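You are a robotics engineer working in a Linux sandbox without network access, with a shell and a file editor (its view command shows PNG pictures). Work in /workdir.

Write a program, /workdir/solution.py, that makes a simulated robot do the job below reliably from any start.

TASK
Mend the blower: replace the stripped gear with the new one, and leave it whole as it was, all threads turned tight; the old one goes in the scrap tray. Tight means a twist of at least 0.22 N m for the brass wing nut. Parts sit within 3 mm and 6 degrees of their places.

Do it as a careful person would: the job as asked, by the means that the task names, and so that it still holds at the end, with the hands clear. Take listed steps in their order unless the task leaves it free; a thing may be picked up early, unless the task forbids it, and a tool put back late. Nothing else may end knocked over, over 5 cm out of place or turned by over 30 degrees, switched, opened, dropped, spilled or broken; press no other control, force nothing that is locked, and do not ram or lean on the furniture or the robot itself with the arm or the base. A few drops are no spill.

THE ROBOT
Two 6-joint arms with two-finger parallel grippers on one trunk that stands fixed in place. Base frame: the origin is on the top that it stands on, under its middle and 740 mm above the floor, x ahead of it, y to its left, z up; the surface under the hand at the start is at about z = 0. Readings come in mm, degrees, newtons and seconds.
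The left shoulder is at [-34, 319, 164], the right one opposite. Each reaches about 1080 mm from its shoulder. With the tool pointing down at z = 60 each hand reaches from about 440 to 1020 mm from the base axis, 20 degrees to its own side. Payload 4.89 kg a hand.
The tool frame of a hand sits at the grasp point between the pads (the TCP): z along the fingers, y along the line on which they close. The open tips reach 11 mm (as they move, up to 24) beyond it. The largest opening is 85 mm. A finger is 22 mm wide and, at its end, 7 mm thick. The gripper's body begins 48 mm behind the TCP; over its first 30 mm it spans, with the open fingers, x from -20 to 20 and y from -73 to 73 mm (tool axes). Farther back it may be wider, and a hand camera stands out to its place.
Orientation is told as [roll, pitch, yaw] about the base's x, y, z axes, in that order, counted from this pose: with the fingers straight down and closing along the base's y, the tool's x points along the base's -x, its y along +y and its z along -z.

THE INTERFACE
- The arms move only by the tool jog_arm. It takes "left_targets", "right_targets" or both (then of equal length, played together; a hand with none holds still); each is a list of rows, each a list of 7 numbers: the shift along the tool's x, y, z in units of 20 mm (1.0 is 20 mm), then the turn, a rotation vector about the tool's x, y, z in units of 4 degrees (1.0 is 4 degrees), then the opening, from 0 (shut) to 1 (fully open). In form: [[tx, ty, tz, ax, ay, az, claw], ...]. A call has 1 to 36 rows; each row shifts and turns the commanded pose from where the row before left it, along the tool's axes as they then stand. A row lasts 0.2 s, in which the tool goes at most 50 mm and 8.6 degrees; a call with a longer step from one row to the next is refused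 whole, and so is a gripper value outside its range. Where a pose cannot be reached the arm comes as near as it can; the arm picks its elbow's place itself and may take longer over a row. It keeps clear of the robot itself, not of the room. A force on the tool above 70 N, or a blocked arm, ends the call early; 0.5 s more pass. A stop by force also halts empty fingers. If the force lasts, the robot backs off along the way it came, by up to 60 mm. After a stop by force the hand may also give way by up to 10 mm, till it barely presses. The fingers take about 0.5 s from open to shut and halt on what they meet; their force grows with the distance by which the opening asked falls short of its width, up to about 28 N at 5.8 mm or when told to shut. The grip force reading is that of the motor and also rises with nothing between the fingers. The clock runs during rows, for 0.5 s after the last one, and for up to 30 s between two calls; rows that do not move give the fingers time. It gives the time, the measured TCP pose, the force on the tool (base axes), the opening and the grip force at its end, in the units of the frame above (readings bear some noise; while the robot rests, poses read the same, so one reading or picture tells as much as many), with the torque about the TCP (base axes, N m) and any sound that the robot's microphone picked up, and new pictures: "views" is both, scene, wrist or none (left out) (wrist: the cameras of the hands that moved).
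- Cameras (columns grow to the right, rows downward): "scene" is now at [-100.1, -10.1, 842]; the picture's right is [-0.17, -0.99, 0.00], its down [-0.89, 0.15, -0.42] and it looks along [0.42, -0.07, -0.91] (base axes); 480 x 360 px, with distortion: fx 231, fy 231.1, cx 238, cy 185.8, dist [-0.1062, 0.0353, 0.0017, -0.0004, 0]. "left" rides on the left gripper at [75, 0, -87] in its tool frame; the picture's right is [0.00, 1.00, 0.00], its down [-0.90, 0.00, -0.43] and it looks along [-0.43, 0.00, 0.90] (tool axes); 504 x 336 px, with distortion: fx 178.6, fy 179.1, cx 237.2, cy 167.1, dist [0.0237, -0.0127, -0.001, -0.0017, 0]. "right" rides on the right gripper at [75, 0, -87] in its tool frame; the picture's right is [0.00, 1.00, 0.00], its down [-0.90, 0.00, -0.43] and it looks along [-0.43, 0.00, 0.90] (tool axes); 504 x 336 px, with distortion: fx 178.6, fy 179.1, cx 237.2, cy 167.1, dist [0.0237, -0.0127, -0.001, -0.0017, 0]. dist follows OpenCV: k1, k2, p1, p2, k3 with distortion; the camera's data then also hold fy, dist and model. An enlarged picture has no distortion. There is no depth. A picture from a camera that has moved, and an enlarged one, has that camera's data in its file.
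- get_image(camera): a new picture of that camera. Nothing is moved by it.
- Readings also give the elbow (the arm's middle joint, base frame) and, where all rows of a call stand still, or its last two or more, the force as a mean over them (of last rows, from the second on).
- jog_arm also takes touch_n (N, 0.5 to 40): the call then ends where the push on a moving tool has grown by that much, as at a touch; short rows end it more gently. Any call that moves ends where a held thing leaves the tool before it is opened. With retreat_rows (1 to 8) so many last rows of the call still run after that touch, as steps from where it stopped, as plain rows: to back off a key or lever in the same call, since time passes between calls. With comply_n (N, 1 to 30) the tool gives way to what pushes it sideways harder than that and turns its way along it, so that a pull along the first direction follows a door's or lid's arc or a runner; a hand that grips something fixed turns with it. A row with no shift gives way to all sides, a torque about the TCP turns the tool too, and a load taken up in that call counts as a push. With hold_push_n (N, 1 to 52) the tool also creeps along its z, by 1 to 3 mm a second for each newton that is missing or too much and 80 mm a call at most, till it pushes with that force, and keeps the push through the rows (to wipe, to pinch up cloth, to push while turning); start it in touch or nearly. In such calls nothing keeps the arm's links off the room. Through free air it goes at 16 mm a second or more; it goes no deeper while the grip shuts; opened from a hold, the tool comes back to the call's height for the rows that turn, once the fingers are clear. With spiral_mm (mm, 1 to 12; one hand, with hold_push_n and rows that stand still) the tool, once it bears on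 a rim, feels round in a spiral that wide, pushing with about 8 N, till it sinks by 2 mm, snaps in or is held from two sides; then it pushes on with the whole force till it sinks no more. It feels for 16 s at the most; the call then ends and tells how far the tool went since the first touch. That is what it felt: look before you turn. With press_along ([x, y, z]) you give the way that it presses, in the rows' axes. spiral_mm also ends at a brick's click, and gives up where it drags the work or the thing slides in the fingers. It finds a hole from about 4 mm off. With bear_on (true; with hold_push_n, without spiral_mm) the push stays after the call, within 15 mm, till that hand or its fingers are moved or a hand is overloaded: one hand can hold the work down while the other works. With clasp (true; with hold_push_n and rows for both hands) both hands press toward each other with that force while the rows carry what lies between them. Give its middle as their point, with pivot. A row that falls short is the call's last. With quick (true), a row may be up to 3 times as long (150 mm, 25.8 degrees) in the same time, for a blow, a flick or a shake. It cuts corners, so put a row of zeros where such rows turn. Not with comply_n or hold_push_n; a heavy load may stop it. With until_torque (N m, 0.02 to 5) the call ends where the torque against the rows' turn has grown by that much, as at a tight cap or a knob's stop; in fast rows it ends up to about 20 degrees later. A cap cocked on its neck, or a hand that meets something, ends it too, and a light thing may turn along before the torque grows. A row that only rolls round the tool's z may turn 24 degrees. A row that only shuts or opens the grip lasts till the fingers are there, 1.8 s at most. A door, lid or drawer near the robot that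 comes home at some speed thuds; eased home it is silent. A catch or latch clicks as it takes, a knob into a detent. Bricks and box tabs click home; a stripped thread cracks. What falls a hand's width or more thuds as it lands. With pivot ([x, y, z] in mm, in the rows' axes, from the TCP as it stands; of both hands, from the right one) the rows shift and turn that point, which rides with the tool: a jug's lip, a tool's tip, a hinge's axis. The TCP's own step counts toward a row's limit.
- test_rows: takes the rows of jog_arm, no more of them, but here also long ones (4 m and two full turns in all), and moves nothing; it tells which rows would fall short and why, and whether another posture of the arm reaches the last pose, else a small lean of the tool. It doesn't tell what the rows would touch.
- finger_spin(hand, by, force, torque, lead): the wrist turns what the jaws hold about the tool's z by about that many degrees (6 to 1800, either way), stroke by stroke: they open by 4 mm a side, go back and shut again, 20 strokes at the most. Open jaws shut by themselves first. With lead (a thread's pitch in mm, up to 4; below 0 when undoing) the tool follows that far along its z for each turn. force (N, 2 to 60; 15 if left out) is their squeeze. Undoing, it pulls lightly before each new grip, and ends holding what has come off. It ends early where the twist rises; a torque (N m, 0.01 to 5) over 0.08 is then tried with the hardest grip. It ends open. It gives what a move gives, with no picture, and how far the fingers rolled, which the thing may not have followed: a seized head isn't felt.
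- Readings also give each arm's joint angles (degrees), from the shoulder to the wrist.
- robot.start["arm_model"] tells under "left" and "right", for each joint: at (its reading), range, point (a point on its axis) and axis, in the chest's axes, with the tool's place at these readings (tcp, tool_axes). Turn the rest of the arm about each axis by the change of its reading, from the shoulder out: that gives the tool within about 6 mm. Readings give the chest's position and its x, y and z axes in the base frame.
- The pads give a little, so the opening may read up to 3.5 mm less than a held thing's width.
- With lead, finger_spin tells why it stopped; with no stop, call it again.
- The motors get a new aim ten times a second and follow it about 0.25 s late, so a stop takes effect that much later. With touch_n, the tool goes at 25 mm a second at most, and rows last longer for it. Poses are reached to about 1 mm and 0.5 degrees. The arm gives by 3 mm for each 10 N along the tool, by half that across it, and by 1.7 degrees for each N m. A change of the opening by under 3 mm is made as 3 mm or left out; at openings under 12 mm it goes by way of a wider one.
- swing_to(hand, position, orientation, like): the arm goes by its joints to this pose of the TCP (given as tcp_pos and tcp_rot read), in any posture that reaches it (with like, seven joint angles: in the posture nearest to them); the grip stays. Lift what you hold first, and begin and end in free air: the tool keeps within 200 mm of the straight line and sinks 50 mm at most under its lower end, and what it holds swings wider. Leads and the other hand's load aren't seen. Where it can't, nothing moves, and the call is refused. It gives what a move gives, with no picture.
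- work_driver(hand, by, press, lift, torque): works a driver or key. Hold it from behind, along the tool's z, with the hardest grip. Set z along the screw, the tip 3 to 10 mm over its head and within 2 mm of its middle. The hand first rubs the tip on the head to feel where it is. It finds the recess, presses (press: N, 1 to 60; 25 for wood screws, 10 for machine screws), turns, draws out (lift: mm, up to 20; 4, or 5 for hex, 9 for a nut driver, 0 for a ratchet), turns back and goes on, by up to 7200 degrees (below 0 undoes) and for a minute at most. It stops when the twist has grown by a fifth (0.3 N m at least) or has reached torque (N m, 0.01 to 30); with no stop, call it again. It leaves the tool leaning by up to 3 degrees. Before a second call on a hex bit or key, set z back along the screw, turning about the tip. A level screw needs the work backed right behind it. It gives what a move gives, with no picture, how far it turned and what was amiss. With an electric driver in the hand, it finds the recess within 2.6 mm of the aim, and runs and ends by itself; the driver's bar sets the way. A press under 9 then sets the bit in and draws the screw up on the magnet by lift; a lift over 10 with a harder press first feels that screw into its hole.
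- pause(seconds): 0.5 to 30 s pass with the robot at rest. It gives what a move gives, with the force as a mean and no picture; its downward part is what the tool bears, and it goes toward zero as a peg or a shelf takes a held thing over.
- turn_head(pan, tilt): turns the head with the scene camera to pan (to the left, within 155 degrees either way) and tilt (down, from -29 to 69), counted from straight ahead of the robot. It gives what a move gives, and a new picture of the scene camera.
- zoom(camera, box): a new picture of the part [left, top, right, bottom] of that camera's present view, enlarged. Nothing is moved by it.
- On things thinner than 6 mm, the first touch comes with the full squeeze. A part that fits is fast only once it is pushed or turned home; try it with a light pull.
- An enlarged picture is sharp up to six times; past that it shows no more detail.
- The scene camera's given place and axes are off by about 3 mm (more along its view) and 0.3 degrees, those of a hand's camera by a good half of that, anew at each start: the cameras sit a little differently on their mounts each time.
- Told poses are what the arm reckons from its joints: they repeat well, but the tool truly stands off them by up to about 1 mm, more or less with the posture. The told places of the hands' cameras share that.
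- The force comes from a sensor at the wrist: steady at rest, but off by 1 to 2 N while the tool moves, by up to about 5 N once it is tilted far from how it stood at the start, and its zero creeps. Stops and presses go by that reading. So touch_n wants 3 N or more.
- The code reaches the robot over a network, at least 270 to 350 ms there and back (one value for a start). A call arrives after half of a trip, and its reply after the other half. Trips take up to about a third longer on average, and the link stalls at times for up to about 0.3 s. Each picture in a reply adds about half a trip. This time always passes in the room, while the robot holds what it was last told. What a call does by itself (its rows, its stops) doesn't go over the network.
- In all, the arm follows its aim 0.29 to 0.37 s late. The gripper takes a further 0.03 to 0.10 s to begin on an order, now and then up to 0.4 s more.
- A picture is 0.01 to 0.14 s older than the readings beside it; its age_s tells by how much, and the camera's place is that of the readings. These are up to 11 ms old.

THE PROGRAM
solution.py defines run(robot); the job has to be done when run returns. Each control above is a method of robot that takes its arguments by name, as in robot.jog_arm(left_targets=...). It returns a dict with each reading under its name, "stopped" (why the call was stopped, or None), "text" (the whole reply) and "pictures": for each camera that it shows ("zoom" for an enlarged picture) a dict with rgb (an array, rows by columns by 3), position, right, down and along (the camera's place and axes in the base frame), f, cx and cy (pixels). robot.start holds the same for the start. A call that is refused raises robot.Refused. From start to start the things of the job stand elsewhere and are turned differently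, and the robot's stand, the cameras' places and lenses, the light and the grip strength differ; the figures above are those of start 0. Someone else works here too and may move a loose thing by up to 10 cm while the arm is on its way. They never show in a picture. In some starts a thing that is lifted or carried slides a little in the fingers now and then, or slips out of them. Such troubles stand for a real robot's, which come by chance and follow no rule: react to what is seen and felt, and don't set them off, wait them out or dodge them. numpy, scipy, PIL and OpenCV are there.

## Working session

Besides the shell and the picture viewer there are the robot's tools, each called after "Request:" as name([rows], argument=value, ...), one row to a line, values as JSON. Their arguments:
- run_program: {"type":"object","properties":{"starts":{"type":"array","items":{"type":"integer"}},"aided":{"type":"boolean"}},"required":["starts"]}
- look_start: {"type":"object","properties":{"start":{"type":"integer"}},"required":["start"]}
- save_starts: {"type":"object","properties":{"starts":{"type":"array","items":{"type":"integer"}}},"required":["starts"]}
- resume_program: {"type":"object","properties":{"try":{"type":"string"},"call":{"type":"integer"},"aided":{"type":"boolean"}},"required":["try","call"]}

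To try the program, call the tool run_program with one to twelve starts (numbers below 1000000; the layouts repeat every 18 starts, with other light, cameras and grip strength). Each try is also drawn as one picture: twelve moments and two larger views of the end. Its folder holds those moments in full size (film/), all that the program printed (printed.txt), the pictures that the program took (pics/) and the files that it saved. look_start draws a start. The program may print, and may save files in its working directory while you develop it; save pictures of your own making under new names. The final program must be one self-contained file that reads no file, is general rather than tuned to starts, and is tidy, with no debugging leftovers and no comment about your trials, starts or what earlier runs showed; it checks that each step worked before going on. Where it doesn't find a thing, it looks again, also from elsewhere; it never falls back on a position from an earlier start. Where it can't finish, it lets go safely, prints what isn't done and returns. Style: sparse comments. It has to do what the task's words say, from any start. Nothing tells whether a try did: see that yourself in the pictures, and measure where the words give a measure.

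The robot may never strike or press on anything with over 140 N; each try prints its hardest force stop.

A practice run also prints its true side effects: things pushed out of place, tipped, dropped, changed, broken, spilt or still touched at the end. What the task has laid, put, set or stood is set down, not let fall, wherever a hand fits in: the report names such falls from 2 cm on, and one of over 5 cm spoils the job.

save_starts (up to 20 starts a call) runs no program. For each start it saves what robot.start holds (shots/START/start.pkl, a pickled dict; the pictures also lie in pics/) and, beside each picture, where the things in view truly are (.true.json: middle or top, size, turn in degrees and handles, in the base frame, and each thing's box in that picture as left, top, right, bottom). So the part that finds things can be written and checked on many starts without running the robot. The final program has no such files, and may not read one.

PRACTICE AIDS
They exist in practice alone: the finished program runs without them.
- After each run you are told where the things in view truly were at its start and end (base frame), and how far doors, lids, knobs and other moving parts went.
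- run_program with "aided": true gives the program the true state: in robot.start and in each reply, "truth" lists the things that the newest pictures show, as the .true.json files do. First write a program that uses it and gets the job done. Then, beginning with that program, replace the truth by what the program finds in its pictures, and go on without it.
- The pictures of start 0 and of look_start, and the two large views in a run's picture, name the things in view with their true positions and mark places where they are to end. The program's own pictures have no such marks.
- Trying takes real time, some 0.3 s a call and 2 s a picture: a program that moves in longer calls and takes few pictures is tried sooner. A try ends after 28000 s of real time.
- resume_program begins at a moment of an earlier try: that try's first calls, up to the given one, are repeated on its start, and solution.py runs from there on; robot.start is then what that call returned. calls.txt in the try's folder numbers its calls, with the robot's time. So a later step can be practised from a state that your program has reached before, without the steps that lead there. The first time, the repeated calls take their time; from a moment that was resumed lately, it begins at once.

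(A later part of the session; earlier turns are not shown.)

View /tmp/all.png

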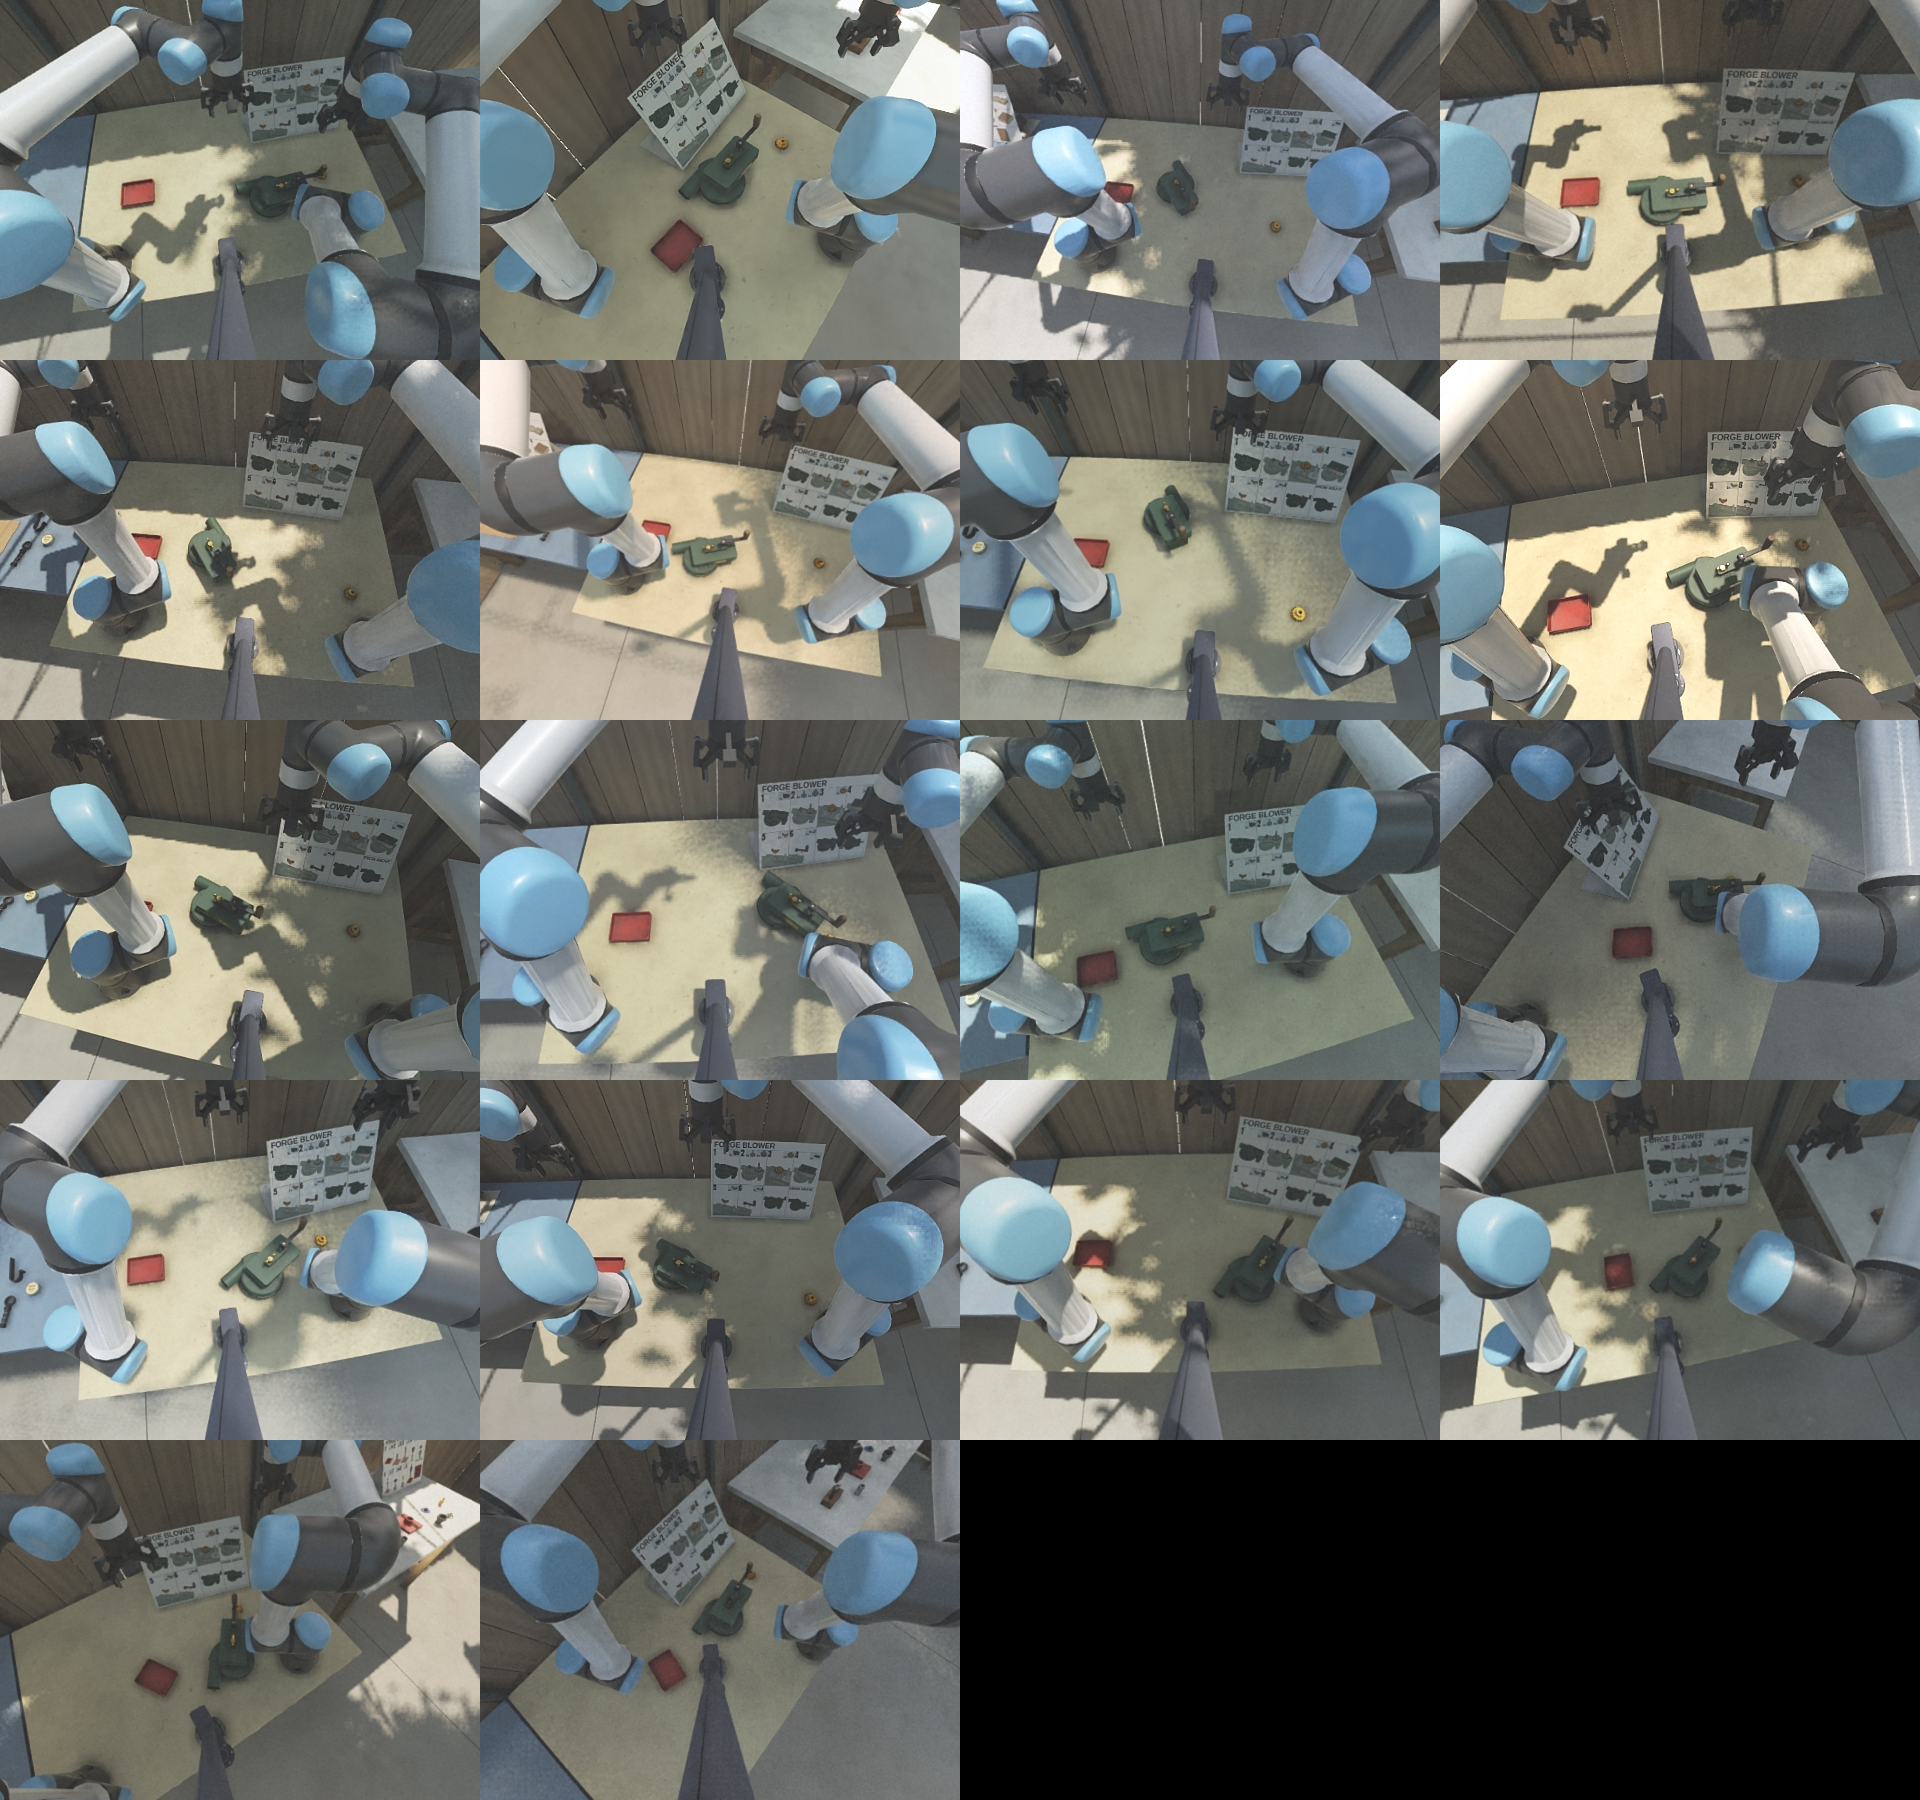

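```bash
mkdir -p /workdir/dev; cd /workdir; cat > dev/base.py <<'EOF'
import numpy as np, cv2, pickle, time
from scipy.spatial.transform import Rotation as Rot
R0 = np.diag([-1.0, 1.0, -1.0])
def rpy2R(rpy): return Rot.from_euler('xyz', rpy, degrees=True).as_matrix() @ R0
def R2rpy(R): return Rot.from_matrix(R @ R0.T).as_euler('xyz', degrees=True)
def Rz(a): return Rot.from_euler('z', a, degrees=True).as_matrix()
class Bot:
    def __init__(s, robot):
        s.r = robot; s.last = robot.start; s.n = 0
    def pose(s, h):
        return np.array(s.last[h+'_tcp_pos'], float), rpy2R(s.last[h+'_tcp_rot'])
    def call(s, name, **k):
        o = getattr(s.r, name)(**k)
        if 'left_tcp_pos' in o: s.last = o
        return o
    def rows(s, h, p, R, g, step=40., astep=8., frm=None):
        p0, Ra = frm if frm else s.pose(h)
        rv = Rot.from_matrix(Ra.T @ R).as_rotvec(degrees=True)
        n = int(max(1, np.ceil(np.linalg.norm(p-p0)/step), np.ceil(np.linalg.norm(rv)/astep)))
        out = []
        for i in range(n):
            Ri = Ra @ Rot.from_rotvec(rv*i/n, degrees=True).as_matrix()
            out.append([*(Ri.T @ (p-p0)/n/20), *(rv/n/4), g])
        return [[float(x) for x in r] for r in out]
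    def move(s, h, p, R, g, step=40., astep=8., **k):
        rows = s.rows(h, np.array(p, float), R, g, step, astep)
        for i in range(0, len(rows), 36):
            o = s.call('jog_arm', **{h+'_targets': rows[i:i+36]}, **k)
            if o['stopped']: break
        return o
    def save(s, pic, name):
        cv2.imwrite(name+'.png', pic['rgb'][..., ::-1])
        pickle.dump(pic, open(name+'.pkl', 'wb'))
CAMP = np.array([75, 0, -87.])
CAMR = np.array([[0, 1, 0], [-0.9023, 0, -0.4312], [-0.4312, 0, 0.9023]]).T
def look_pose(target, az, el, dist):
    """tool pose whose camera looks at target from azimuth az (camera side), elevation el."""
    a, e = np.radians([az, el])
    v = np.array([np.cos(a)*np.cos(e), np.sin(a)*np.cos(e), np.sin(e)])
    along = -v
    right = np.array([np.sin(a), -np.cos(a), 0])
    down = np.cross(along, right)
    C = np.stack([right, down, along], 1)
    R = C @ CAMR.T
    return np.array(target)+v*dist - R @ CAMP, R
EOF
cat dev/base.py > solution.py; cat >> solution.py <<'EOF'
def run(robot):
    b = Bot(robot)
    o = robot.zoom(camera='scene', box=[275,60,425,165]); print(o['text']); b.save(o['pictures']['zoom'], 'leaf0')
    print({k:v for k,v in o['pictures']['zoom'].items() if k!='rgb'}, o['pictures']['zoom']['rgb'].shape, o.keys())
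    o = robot.zoom(camera='scene', box=[200,150,300,230]); b.save(o['pictures']['zoom'], 'blow0')
    # leaflet with the right hand camera
    p, R = look_pose([437,-381,133], 177, 40, 330)
    print(p, R2rpy(R))
    rows = b.rows('right', p, R, 1.0)
    print(robot.test_rows(right_targets=rows)['text'])
    o = b.move('right', p+[0,0,20], R, 1.0, views='wrist'); print(o['text'])
    b.save(o['pictures']['right'], 'leaf1')
    for i,(x,y) in enumerate([(120,60),(240,60),(120,150),(240,150)]):
        o = robot.zoom(camera='right', box=[x,y,x+140,y+105]); b.save(o['pictures']['zoom'], f'leaf2_{i}')
EOF
```

```text
(no output)
```

Request:
run_program(starts=[3], aided=true)

```text
start 3: the program ran to its end; ended at 6 s after 8 calls; force stops 0; side effects: none; picture: runs/002_start3/film.png
truly, at the start (base frame, mm): blower housing middle [179.0, 20.0, 58.0], turned -87.0 degrees; new gear middle [226.0, -452.0, 13.0], turned -96.0 degrees; gear cover middle [175.0, -18.0, 92.0], turned -87.0 degrees; hand crank middle [179.0, -99.0, 153.0], turned -87.0 degrees; brass wing nut middle [174.0, 2.0, 113.0], turned -87.0 degrees; scrap tray top [227.0, 320.0, 4.0], turned -90.0 degrees; leaflet middle [437.0, -381.0, 133.0], turned -93.0 degrees
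truly, at the end (base frame, mm): blower housing middle [179.0, 20.0, 58.0], turned -87.0 degrees; new gear middle [226.0, -452.0, 13.0], turned -96.0 degrees; gear cover middle [175.0, -18.0, 92.0], turned -87.0 degrees; hand crank middle [179.0, -99.0, 153.0], turned -87.0 degrees; brass wing nut middle [174.0, 2.0, 113.0], turned -87.0 degrees; scrap tray top [227.0, 320.0, 4.0], turned -90.0 degrees; leaflet middle [437.0, -381.0, 133.0], turned -93.0 degrees
2.93 times; it has an f, cx and cy of its own
{'position': array([-103.1,   -3.2,  839. ]), 'right': array([-0.0574, -0.9984,  0.    ]), 'down': array([-0.925 ,  0.0531, -0.3762]), 'along': array([ 0.3756, -0.0216, -0.9265]), 'f': 756.2, 'cx': -108.9, 'cy': 408.0, 'age_s': 0.031} (358, 480, 3) dict_keys(['stopped', 'text', '2.93 times; it has an f, cx and cy of its own', 'truth', 'pictures'])
[ 288.70254488 -373.2280597   296.97571318] [ 1.07343720e-14 -2.44573386e+01 -3.00000000e+00]
right hand would fall short: row 8 (row 8: the arm would meet the robot's body; short by 12.0 mm and 1.0 degrees; no clear posture reaches the last pose from here; it does with the tool turned by [-14.0, 1.0, -6.0] degrees about the base axes)
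time: 3.9
left_tcp_pos: [518.3, 215.7, 342.9]
left_tcp_rot: [-0.1, -0.2, 0.0]
left_ft_force: [0.7, 0.2, 0.3]
left_moment: [-0.02, 0.1, 0.0]
left_finger_gap: 85.2
left_gripper_force: 0.0
left_joint angles: [8.5, -1.3, 0.0, 91.9, 90.8, 89.9, 8.5]
left_elbow: [50.0, 414.9, 589.1]
right_tcp_pos: [299.4, -366.2, 319.4]
right_tcp_rot: [0.2, -23.3, -3.1]
right_ft_force: [0.3, -0.3, -0.4]
right_moment: [0.05, 0.04, 0.0]
right_finger_gap: 85.2
right_gripper_force: 0.1
right_joint angles: [-37.9, -62.9, 0.0, 130.2, 86.7, 76.8, -32.6]
right_elbow: [-234.0, -182.1, 358.0]
right hand out of reach, approached as far as the arm can: row 7 (row 7: the arm would meet the robot's body; short by 12.0 mm and 1.0 degrees)
right joints allow a turn about the tool's z of: [200.0, -140.0]
chest position: [-0.1, -0.0, 163.9]
chest axes: [[1.0, -0.0001, 0.0], [0.0001, 1.0, 0.0], [0.0, 0.0, 1.0]]
head pan, tilt: [-3.3, 67.9]
```

```bash
cd /workdir; ls -R runs; cat runs/002_start3/calls.txt
```

```text
runs:
002_start3

runs/002_start3:
blow0.pkl
blow0.png
calls.txt
film
film.png
leaf0.pkl
leaf0.png
leaf1.pkl
leaf1.png
leaf2_0.pkl
leaf2_0.png
leaf2_1.pkl
leaf2_1.png
leaf2_2.pkl
leaf2_2.png
leaf2_3.pkl
leaf2_3.png
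pics
printed.txt
solution.py

runs/002_start3/film:
00_0s.png
01_0s.png
02_0s.png
03_5s.png
04_5s.png
05_5s.png
06_5s.png
07_5s.png
08_5s.png
09_6s.png
10_6s.png
11_6s.png

runs/002_start3/pics:
000_left.json
000_left.png
000_right.json
000_right.png
000_scene.json
000_scene.png
001_zoom.json
001_zoom.png
002_zoom.json
002_zoom.png
004_right.json
004_right.png
005_zoom.json
005_zoom.png
006_zoom.json
006_zoom.png
008_zoom.json
008_zoom.png
009_zoom.json
009_zoom.png
1 0.3 s zoom
2 0.8 s zoom
3 1.3 s test_rows
4 3.9 s jog_arm
5 4.5 s zoom
6 5.0 s zoom
7 5.6 s zoom
8 6.1 s zoom
```

View /workdir/runs/002_start3/leaf0.png

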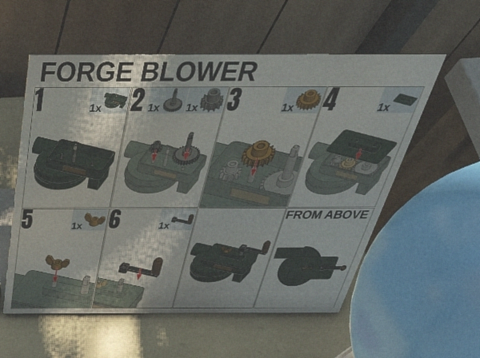

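View /workdir/runs/002_start3/blow0.png

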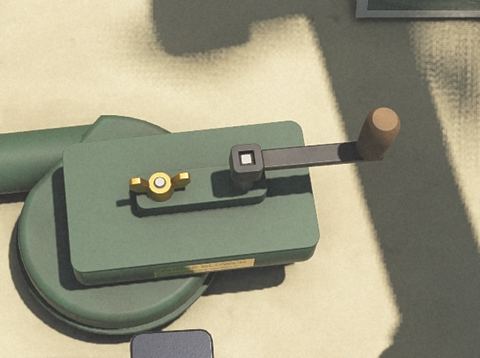

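```bash
cd /workdir; cat > dev/mont.py <<'EOF'
import sys
from PIL import Image, ImageDraw
import os
out=sys.argv[1]; cols=int(sys.argv[2]); fs=sys.argv[3:]
ims=[Image.open(f).convert('RGB') for f in fs]
w=max(i.width for i in ims); h=max(i.height for i in ims)
W=Image.new('RGB',(w*cols,h*((len(ims)+cols-1)//cols)))
for k,(i,f) in enumerate(zip(ims,fs)):
    ImageDraw.Draw(i).text((3,3),os.path.basename(f),fill=(255,0,255))
    W.paste(i,(w*(k%cols),h*(k//cols)))
W.save(out)
EOF
python3 dev/mont.py /tmp/m.png 2 runs/002_start3/leaf2_?.png runs/002_start3/leaf1.png
```

```text
(no output)
```

View /tmp/m.png

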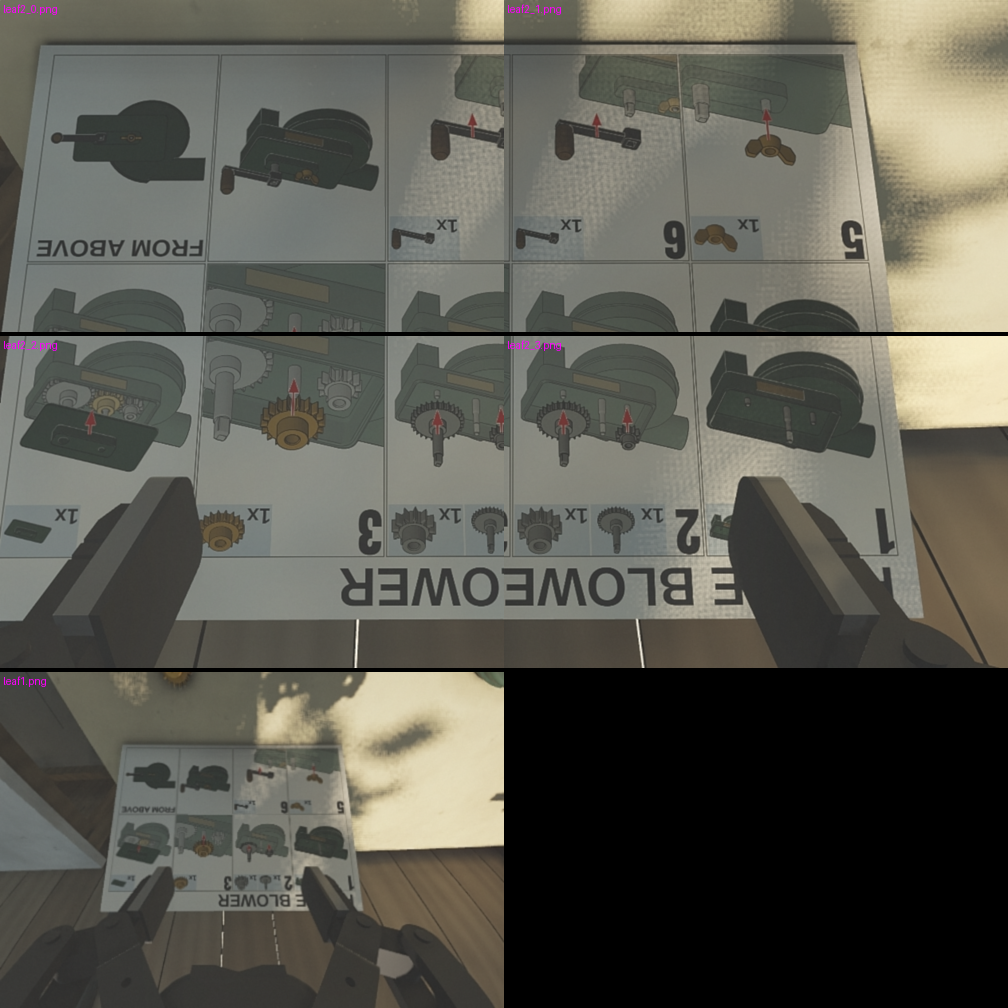

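```bash
cd /workdir; cat >> dev/base.py <<'EOF'
def project(pic, P):
    P = np.atleast_2d(np.asarray(P, float)) - pic['position']
    x, y, z = P @ pic['right'], P @ pic['down'], P @ pic['along']
    x, y = x/z, y/z
    if 'dist' in pic:
        k1, k2, p1, p2, k3 = pic['dist']
        r2 = x*x+y*y
        f = 1+k1*r2+k2*r2*r2+k3*r2**3
        x, y = x*f+2*p1*x*y+p2*(r2+2*x*x), y*f+p1*(r2+2*y*y)+2*p2*x*y
    return np.stack([pic['f']*x+pic['cx'], pic.get('fy', pic['f'])*y+pic['cy']], 1)
def truth(o):
    t = o['truth']
    if isinstance(t, dict): t = t.get('things', t)
    return {x['name']: x for x in t}
def zoom_at(b, h, pic, P, w, name):
    u, v = project(pic, P)[0]
    hh = w*2/3
    x0 = int(np.clip(u-w/2, 0, 504-w)); y0 = int(np.clip(v-hh/2, 0, 336-hh))
    o = b.call('zoom', camera=h, box=[x0, y0, int(x0+w), int(y0+hh)])
    z = o['pictures']['zoom']; z['tcp'] = b.pose(h)
    b.save(z, name)
    return z
def down_pose(yaw): return rpy2R([0, 0, yaw])
EOF
cat dev/base.py > solution.py; cat >> solution.py <<'EOF'
def run(robot):
    b = Bot(robot)
    T = truth(robot.start); print(T)
    h = 'right'
    nut = np.array(T['brass wing nut']['centre']); yaw = T['gear cover']['yaw']
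    ax = Rz(yaw)
    W = lambda x, y, z: np.array([nut[0], nut[1], 0]) + ax @ [x, y, z]
    k = 0
    for tyaw, cam, tz in [(yaw+90, (30,0), 215), (yaw+90, (20,-120), 190), (yaw+180, (-140,0), 190), (yaw+270, (20,120), 190), (yaw+270, (0,0), 190),(yaw+90, (0,0), 190)]:
        R = down_pose(tyaw)
        p = W(cam[0], cam[1], tz) - R @ [75,0,0]
        p0, Rn = b.pose(h)
        o = b.move(h, [p0[0],p0[1],max(p0[2],230)], Rn, 1.0)
        o = b.move(h, [p[0],p[1],230], R, 1.0)
        o = b.move(h, p, R, 1.0, views='wrist'); print(o['text'])
        pic = o['pictures'][h]; b.save(pic, f'v{k}_full')
        zoom_at(b, h, pic, W(20,0,80), 260, f'v{k}_a')
        zoom_at(b, h, pic, W(0,0,110), 84, f'v{k}_b')
        zoom_at(b, h, pic, W(57,0,130), 84, f'v{k}_c')
        zoom_at(b, h, pic, W(100,0,140), 160, f'v{k}_d')
        k += 1
EOF
```

```text
(no output)
```

Request:
run_program(starts=[8], aided=true)

```text
start 8: the program ran to its end; ended at 46 s after 42 calls; force stops 0; side effects: none; picture: runs/003_start8/film.png
truly, at the start (base frame, mm): blower housing middle [350.0, 173.0, 58.0], turned -110.0 degrees; new gear middle [360.0, -306.0, 13.0], turned -92.0 degrees; crank wheel middle [317.0, 104.0, 97.0], turned -110.0 degrees; gear cover middle [330.0, 140.0, 92.0], turned -110.0 degrees; hand crank middle [303.0, 64.0, 153.0], turned -110.0 degrees; brass wing nut middle [337.0, 158.0, 113.0], turned -110.0 degrees; scrap tray top [277.0, 470.0, 4.0], turned -90.0 degrees; leaflet middle [632.0, -206.0, 133.0], turned -90.0 degrees
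truly, at the end (base frame, mm): blower housing middle [350.0, 173.0, 58.0], turned -110.0 degrees; new gear middle [360.0, -306.0, 13.0], turned -92.0 degrees; crank wheel middle [317.0, 104.0, 97.0], turned -110.0 degrees; gear cover middle [330.0, 140.0, 92.0], turned -110.0 degrees; hand crank middle [303.0, 64.0, 153.0], turned -110.0 degrees; brass wing nut middle [337.0, 158.0, 113.0], turned -110.0 degrees; scrap tray top [277.0, 470.0, 4.0], turned -90.0 degrees; scrap tray middle [277.0, 470.0, 12.0], turned -90.0 degrees
0.0, 1.0, 0.0], [0.0, 0.0, 1.0]]
head pan, tilt: [11.2, 59.9]
time: 27.9
left_tcp_pos: [526.6, 562.7, 400.0]
left_tcp_rot: [0.0, 0.0, 0.0]
left_ft_force: [0.2, 0.2, -0.5]
left_moment: [-0.04, 0.02, -0.01]
left_finger_gap: 85.3
left_gripper_force: 0.1
left_joint angles: [-32.9, -2.6, 0.0, 84.8, 82.2, 90.0, -32.9]
left_elbow: [48.0, 403.8, 589.0]
right_tcp_pos: [372.7, 124.0, 189.8]
right_tcp_rot: [0.5, -0.1, 159.7]
right_ft_force: [0.1, 0.0, 0.2]
right_moment: [-0.02, 0.0, 0.01]
right_finger_gap: 85.3
right_gripper_force: 0.2
right_joint angles: [47.8, 20.0, 0.0, 89.4, 108.9, 90.1, -111.9]
right_elbow: [153.0, -306.7, 562.8]
right joints allow a turn about the tool's z of: [280.0, -60.0]
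chest position: [0.1, -0.2, 164.0]
chest axes: [[1.0, 0.0, 0.0], [0.0, 1.0, 0.0], [0.0, 0.0, 1.0]]
head pan, tilt: [11.2, 59.9]
time: 34.9
left_tcp_pos: [526.6, 562.7, 400.0]
left_tcp_rot: [0.0, 0.0, 0.0]
left_ft_force: [0.0, -0.3, -0.5]
left_moment: [0.04, 0.01, -0.01]
left_finger_gap: 85.3
left_gripper_force: 0.1
left_joint angles: [-32.9, -2.6, 0.0, 84.8, 82.2, 90.0, -32.9]
left_elbow: [48.0, 403.8, 589.0]
right_tcp_pos: [266.4, 183.4, 190.4]
right_tcp_rot: [-0.1, -0.1, 160.1]
right_ft_force: [-0.8, 0.0, 0.8]
right_moment: [0.0, -0.11, 0.0]
right_finger_gap: 85.3
right_gripper_force: 0.1
right_joint angles: [58.9, 21.0, 0.0, 88.1, 109.2, 89.9, -101.2]
right_elbow: [133.0, -285.9, 560.9]
right joints allow a turn about the tool's z of: [270.0, -70.0]
chest position: [0.1, -0.2, 164.0]
chest axes: [[1.0, 0.0, 0.0], [0.0, 1.0, 0.0], [0.0, 0.0, 1.0]]
head pan, tilt: [11.2, 59.9]
time: 42.7
left_tcp_pos: [526.6, 562.7, 400.0]
left_tcp_rot: [0.1, 0.0, 0.0]
left_ft_force: [-0.1, 0.1, -0.4]
left_moment: [-0.01, -0.01, 0.0]
left_finger_gap: 85.3
left_gripper_force: 0.0
left_joint angles: [-32.9, -2.6, 0.0, 84.7, 82.2, 90.0, -32.9]
left_elbow: [48.0, 403.8, 589.0]
right_tcp_pos: [320.1, 164.8, 230.0]
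right_tcp_rot: [0.4, -0.2, -130.8]
right_ft_force: [-0.3, -0.3, -0.2]
right_moment: [0.03, -0.07, 0.0]
right_finger_gap: 85.3
right_gripper_force: 0.0
right_joint angles: [54.1, 20.1, 0.0, 83.3, 103.2, 90.3, -175.1]
right_elbow: [140.1, -298.1, 563.1]
right hand out of reach, approached as far as the arm can: row 1 (row 1: joint 6 at its end (1 is at the shoulder); short by 8.0 mm and 8.0 degrees)
right joints allow a turn about the tool's z of: [350.0, 0.0]
chest position: [0.1, -0.2, 164.0]
chest axes: [[1.0, 0.0, 0.0], [0.0, 1.0, 0.0], [0.0, 0.0, 1.0]]
head pan, tilt: [11.2, 59.9]
```

```bash
cd /workdir/runs/003_start8; python3 ../../dev/mont.py /tmp/m.png 4 v[0-4]_[a-d].png; cat calls.txt | head -20
```

```text
1 1.0 s jog_arm
2 3.2 s jog_arm
3 4.5 s jog_arm
4 5.0 s zoom
5 5.6 s zoom
6 6.1 s zoom
7 6.7 s zoom
8 8.1 s jog_arm
9 9.7 s jog_arm
10 11.1 s jog_arm
11 11.7 s zoom
12 12.3 s zoom
13 12.8 s zoom
14 13.4 s zoom
15 14.8 s jog_arm
16 18.2 s jog_arm
17 19.6 s jog_arm
18 20.2 s zoom
19 20.7 s zoom
20 21.3 s zoom
```

View /tmp/m.png

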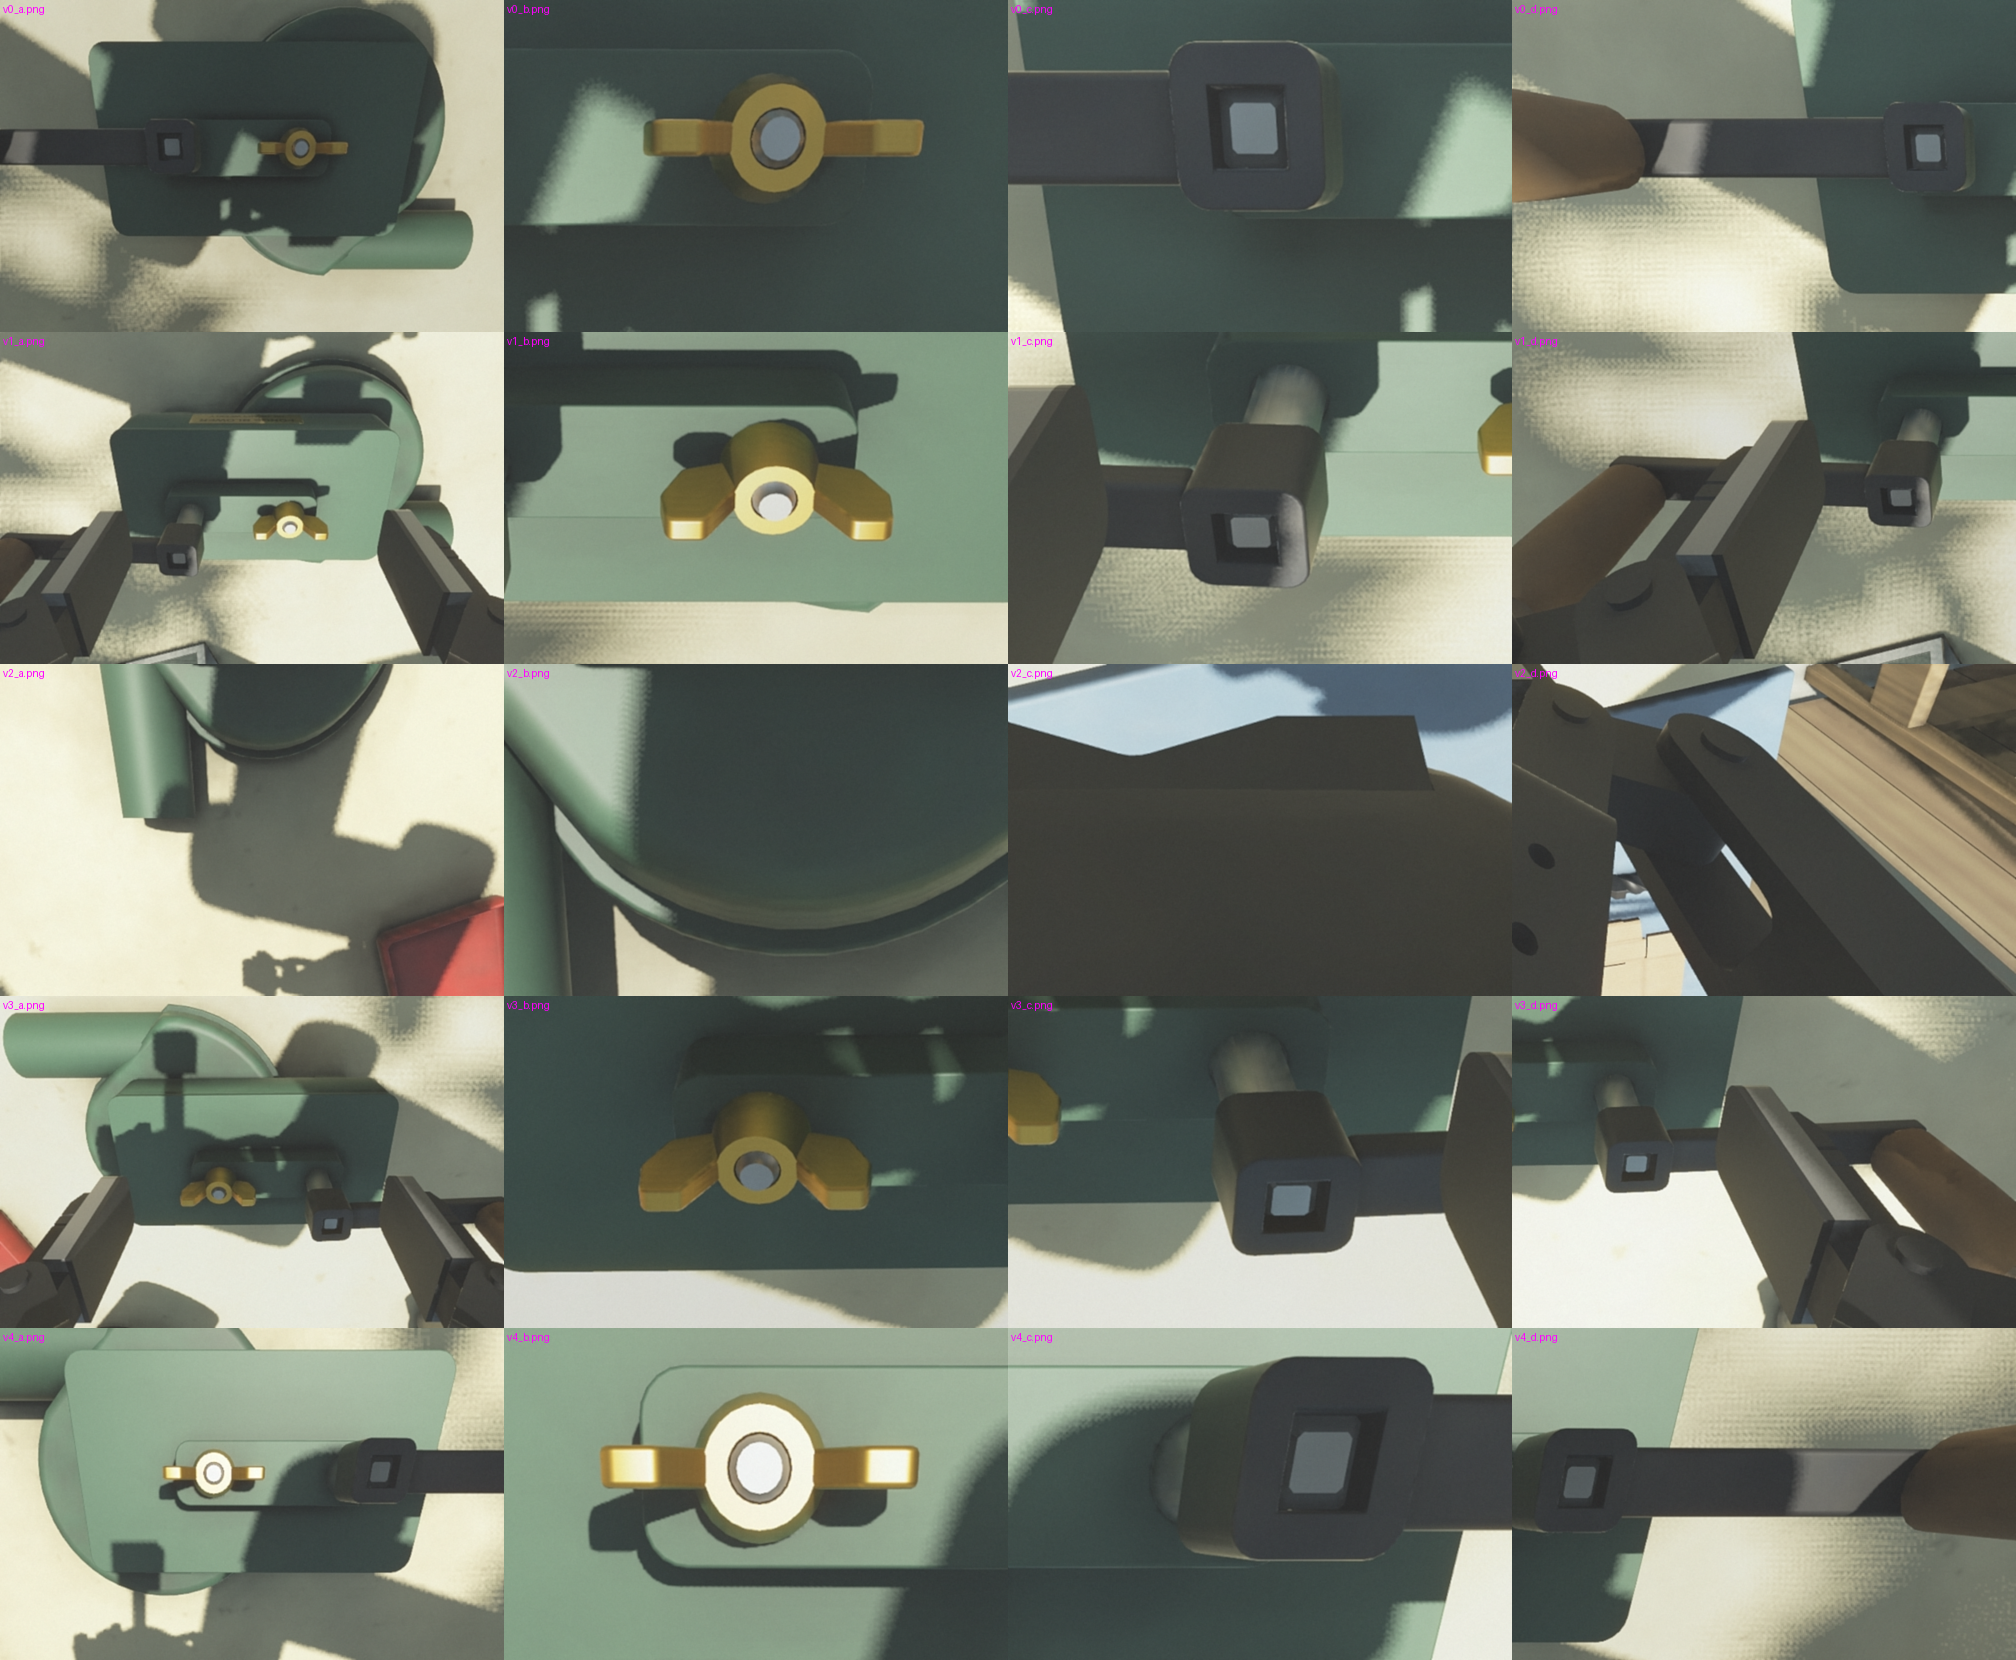

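```bash
cd /workdir; cat > dev/tools.py <<'EOF'
import sys; sys.path.insert(0,'/workdir/dev')
from base import *
def load(f): return pickle.load(open(f,'rb'))
def ortho(pic, org, yaw, z, xr, yr, s, grid=10):
    xs = np.arange(xr[0], xr[1], 1/s); ys = np.arange(yr[1], yr[0], -1/s)
    X, Y = np.meshgrid(xs, ys)
    P = np.stack([X.ravel(), Y.ravel(), np.full(X.size, z)], 1) @ Rz(yaw).T + [org[0], org[1], 0]
    uv = project(pic, P).reshape(*X.shape, 2).astype(np.float32)
    im = cv2.remap(pic['rgb'], uv[...,0], uv[...,1], cv2.INTER_CUBIC)[..., ::-1].copy()
    im = (255*(im/255.)**0.7).astype(np.uint8)
    if grid:
        for x in range(int(np.ceil(xr[0]/grid))*grid, int(xr[1]), grid):
            for y in range(int(np.ceil(yr[0]/grid))*grid, int(yr[1]), grid):
                cv2.drawMarker(im, (int(round((x-xr[0])*s)), int(round((yr[1]-y)*s))), (0,0,255) if x and y else (255,0,0), cv2.MARKER_CROSS, 5)
    return im
def ray(pic, u, v):
    d = pic['along'] + pic['right']*(u-pic['cx'])/pic['f'] + pic['down']*(v-pic['cy'])/pic.get('fy',pic['f'])
    return np.array(pic['position']), d/np.linalg.norm(d)
def tri(obs):
    A = np.zeros((3,3)); b = np.zeros(3)
    for pic,u,v in obs:
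        o,d = ray(pic,u,v); M = np.eye(3)-np.outer(d,d); A += M; b += M@o
    p = np.linalg.solve(A,b)
    return p, [float(np.linalg.norm(np.cross(p-ray(*x)[0], ray(*x)[1]))) for x in obs]
EOF
python3 - <<'EOF'
import sys; sys.path.insert(0,'/workdir/dev')
from tools import *
L=lambda n: load(f'/workdir/runs/003_start8/{n}.pkl')
print(L('v0_b')['rgb'].shape, L('v0_b')['f'])
B=lambda p: Rz(110)@(p-[337,158,0])
p,r=tri([(L('v0_b'),779-504,138),(L('v1_b'),775-504,507-332),(L('v3_b'),756-504,1177-996),(L('v4_b'),759-504,1468-1328)]);print('stud',B(p),r)
p,r=tri([(L('v0_c'),1254-1008,129),(L('v1_c'),1250-1008,532-332),(L('v3_c'),1291-1008,1200-996),(L('v4_c'),1321-1008,1462-1328)]);print('shaft',B(p),r)
p,r=tri([(L('v0_a'),89,42),(L('v1_a'),108,430-332),(L('v3_a'),401,1094-996)]);print(B(p),r)
p,r=tri([(L('v0_a'),89,42),(L('v1_a'),108,430-332)]);print(B(p),r)
ims=[ortho(L(n),(337,158),-110,90,(-90,130),(-60,60),4) for n in ['v0_a','v1_a','v3_a','v4_a']]
cv2.imwrite('/tmp/m.png',np.vstack([np.hstack(ims[:2]),np.hstack(ims[2:])]))
EOF
```

```text
(332, 504, 3) 1074.9
stud [ -1.06371833  -0.62565773 114.42270023] [4.122095145838409, 1.6137167524867582, 1.1382490955725695, 4.50553218953502]
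shaft [ 58.130825    -0.32470594 139.70912367] [4.448129444158165, 1.4099059869964155, 1.393312425652642, 4.390289311009559]
[142.94389201 -25.87870149  -4.06745006] [48.024854681146756, 6.972200090134648, 42.21779858529454]
[102.97304052 -52.01572479  88.96860114] [0.35612944205105285, 0.3561294420510655]
```

View /tmp/m.png

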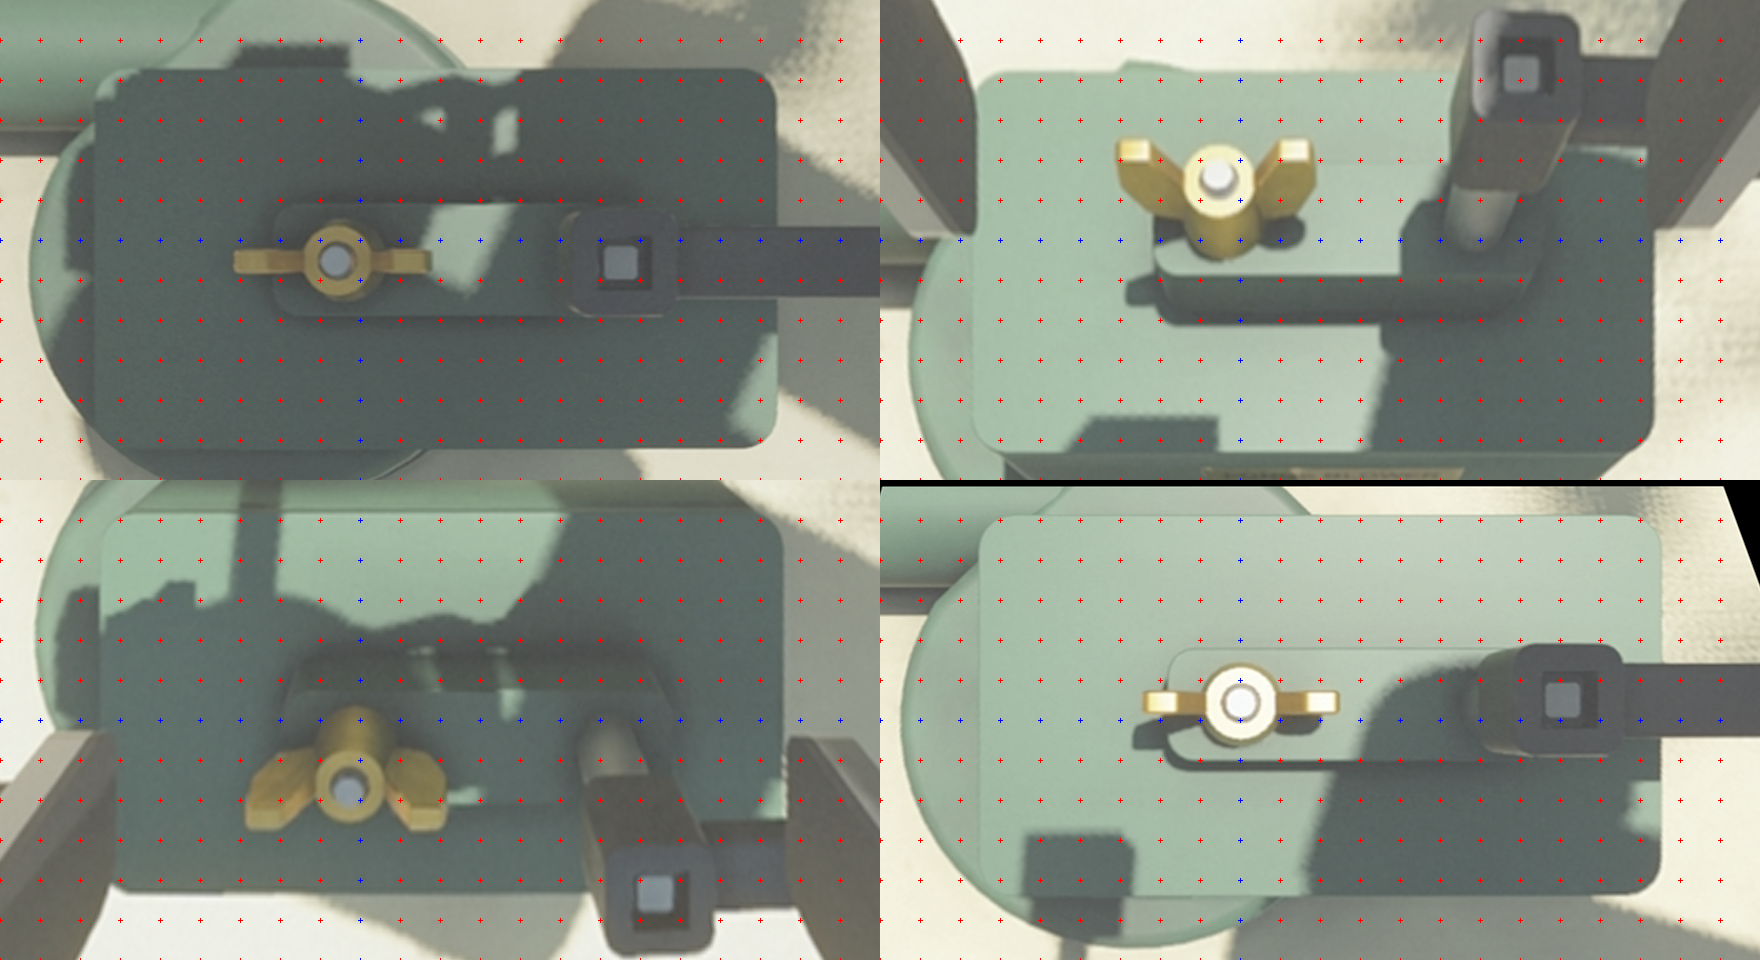

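```bash
cd /workdir; cat >> dev/base.py <<'EOF'
def brief(o, h, tag=''):
    extra = [l for l in o['text'].split('\n') if not l.startswith(('time','left_','right_','chest','head','left joints','right joints'))]
    print(tag, 't', o.get('time'), o.get(h+'_tcp_pos'), o.get(h+'_tcp_rot'), 'F', o.get(h+'_ft_force'), 'M', o.get(h+'_moment'), 'gap', o.get(h+'_finger_gap'), o.get(h+'_gripper_force'), 'stop', o['stopped'], extra)
def grip(b, h, g, n=1, **k):
    return b.call('jog_arm', **{h+'_targets': [[0,0,0,0,0,0,g]]*n}, **k)
def snap(b, h, name, P=None, w=120):
    o = b.call('get_image', camera=h); pic = o['pictures'][h]; pic['tcp'] = b.pose(h); b.save(pic, name+'_full')
    if P is not None: zoom_at(b, h, pic, P, w, name)
    return o
def tr(o, *names):
    T = truth(o)
    for n in T:
        if not names or any(k in n for k in names): print('   ', {k:v for k,v in T[n].items() if k!='box'})
EOF
cat dev/base.py > solution.py; cat >> solution.py <<'EOF'
def run(robot):
    b = Bot(robot)
    h = 'left'
    yaw = -110; ax = Rz(yaw)
    W = lambda x, y, z: np.array([337, 158, 0]) + ax @ [x, y, z]
    R = down_pose(yaw)
    o = b.move(h, W(57.5,0,240), R, 0.55); brief(o,h,'above')
    o = b.move(h, W(57.5,0,175), R, 0.55); brief(o,h)
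    snap(b,h,'a',W(57.5,0,130),170)
    o = b.move(h, W(57.5,0,144), R, 0.55, touch_n=6); brief(o,h,'down')
    o = grip(b,h,0); brief(o,h,'shut')
    o = b.call('pause', seconds=0.5); brief(o,h,'pause')
    tr(snap(b,h,'b',W(57.5,0,130),170),'crank')
    p,Rm = b.pose(h)
    for dz in (5,10,15,25,45):
        o = b.move(h, p+[0,0,dz], Rm, 0, step=5); brief(o,h,'lift')
    tr(snap(b,h,'c',W(57.5,0,150),170),'crank','housing')
    R2 = down_pose(-90)
    o = b.move(h, [480,300,190], R2, 0); brief(o,h)
    o = b.move(h, [480,300,40], R2, 0); brief(o,h)
    o = b.move(h, [480,300,15], R2, 0, touch_n=4); brief(o,h,'set')
    tr(snap(b,h,'d',[480,300,10],170),'crank')
    o = grip(b,h,0.55); brief(o,h,'open')
    o = b.move(h, [480,300,120], R2, 0.55); brief(o,h)
    tr(snap(b,h,'e',[480,260,10],200),'crank')
    o = b.move(h, [480,300,200], R2, 0.7); brief(o,h)
    R = down_pose(yaw+90)
    o = b.move(h, W(0,0,200), R, 0.7); brief(o,h)
    snap(b,h,'f',W(25,0,110),170)
    o = b.move(h, W(0,0,129), R, 0.7, touch_n=5); brief(o,h)
    o = grip(b,h,0); brief(o,h,'shut')
    tr(snap(b,h,'g',W(0,0,115),170),'nut')
    o = b.call('finger_spin', hand=h, by=-360, lead=-1.25); brief(o,h,'spin')
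    tr(snap(b,h,'h',W(0,0,115),170),'nut')
EOF
```

```text
(no output)
```

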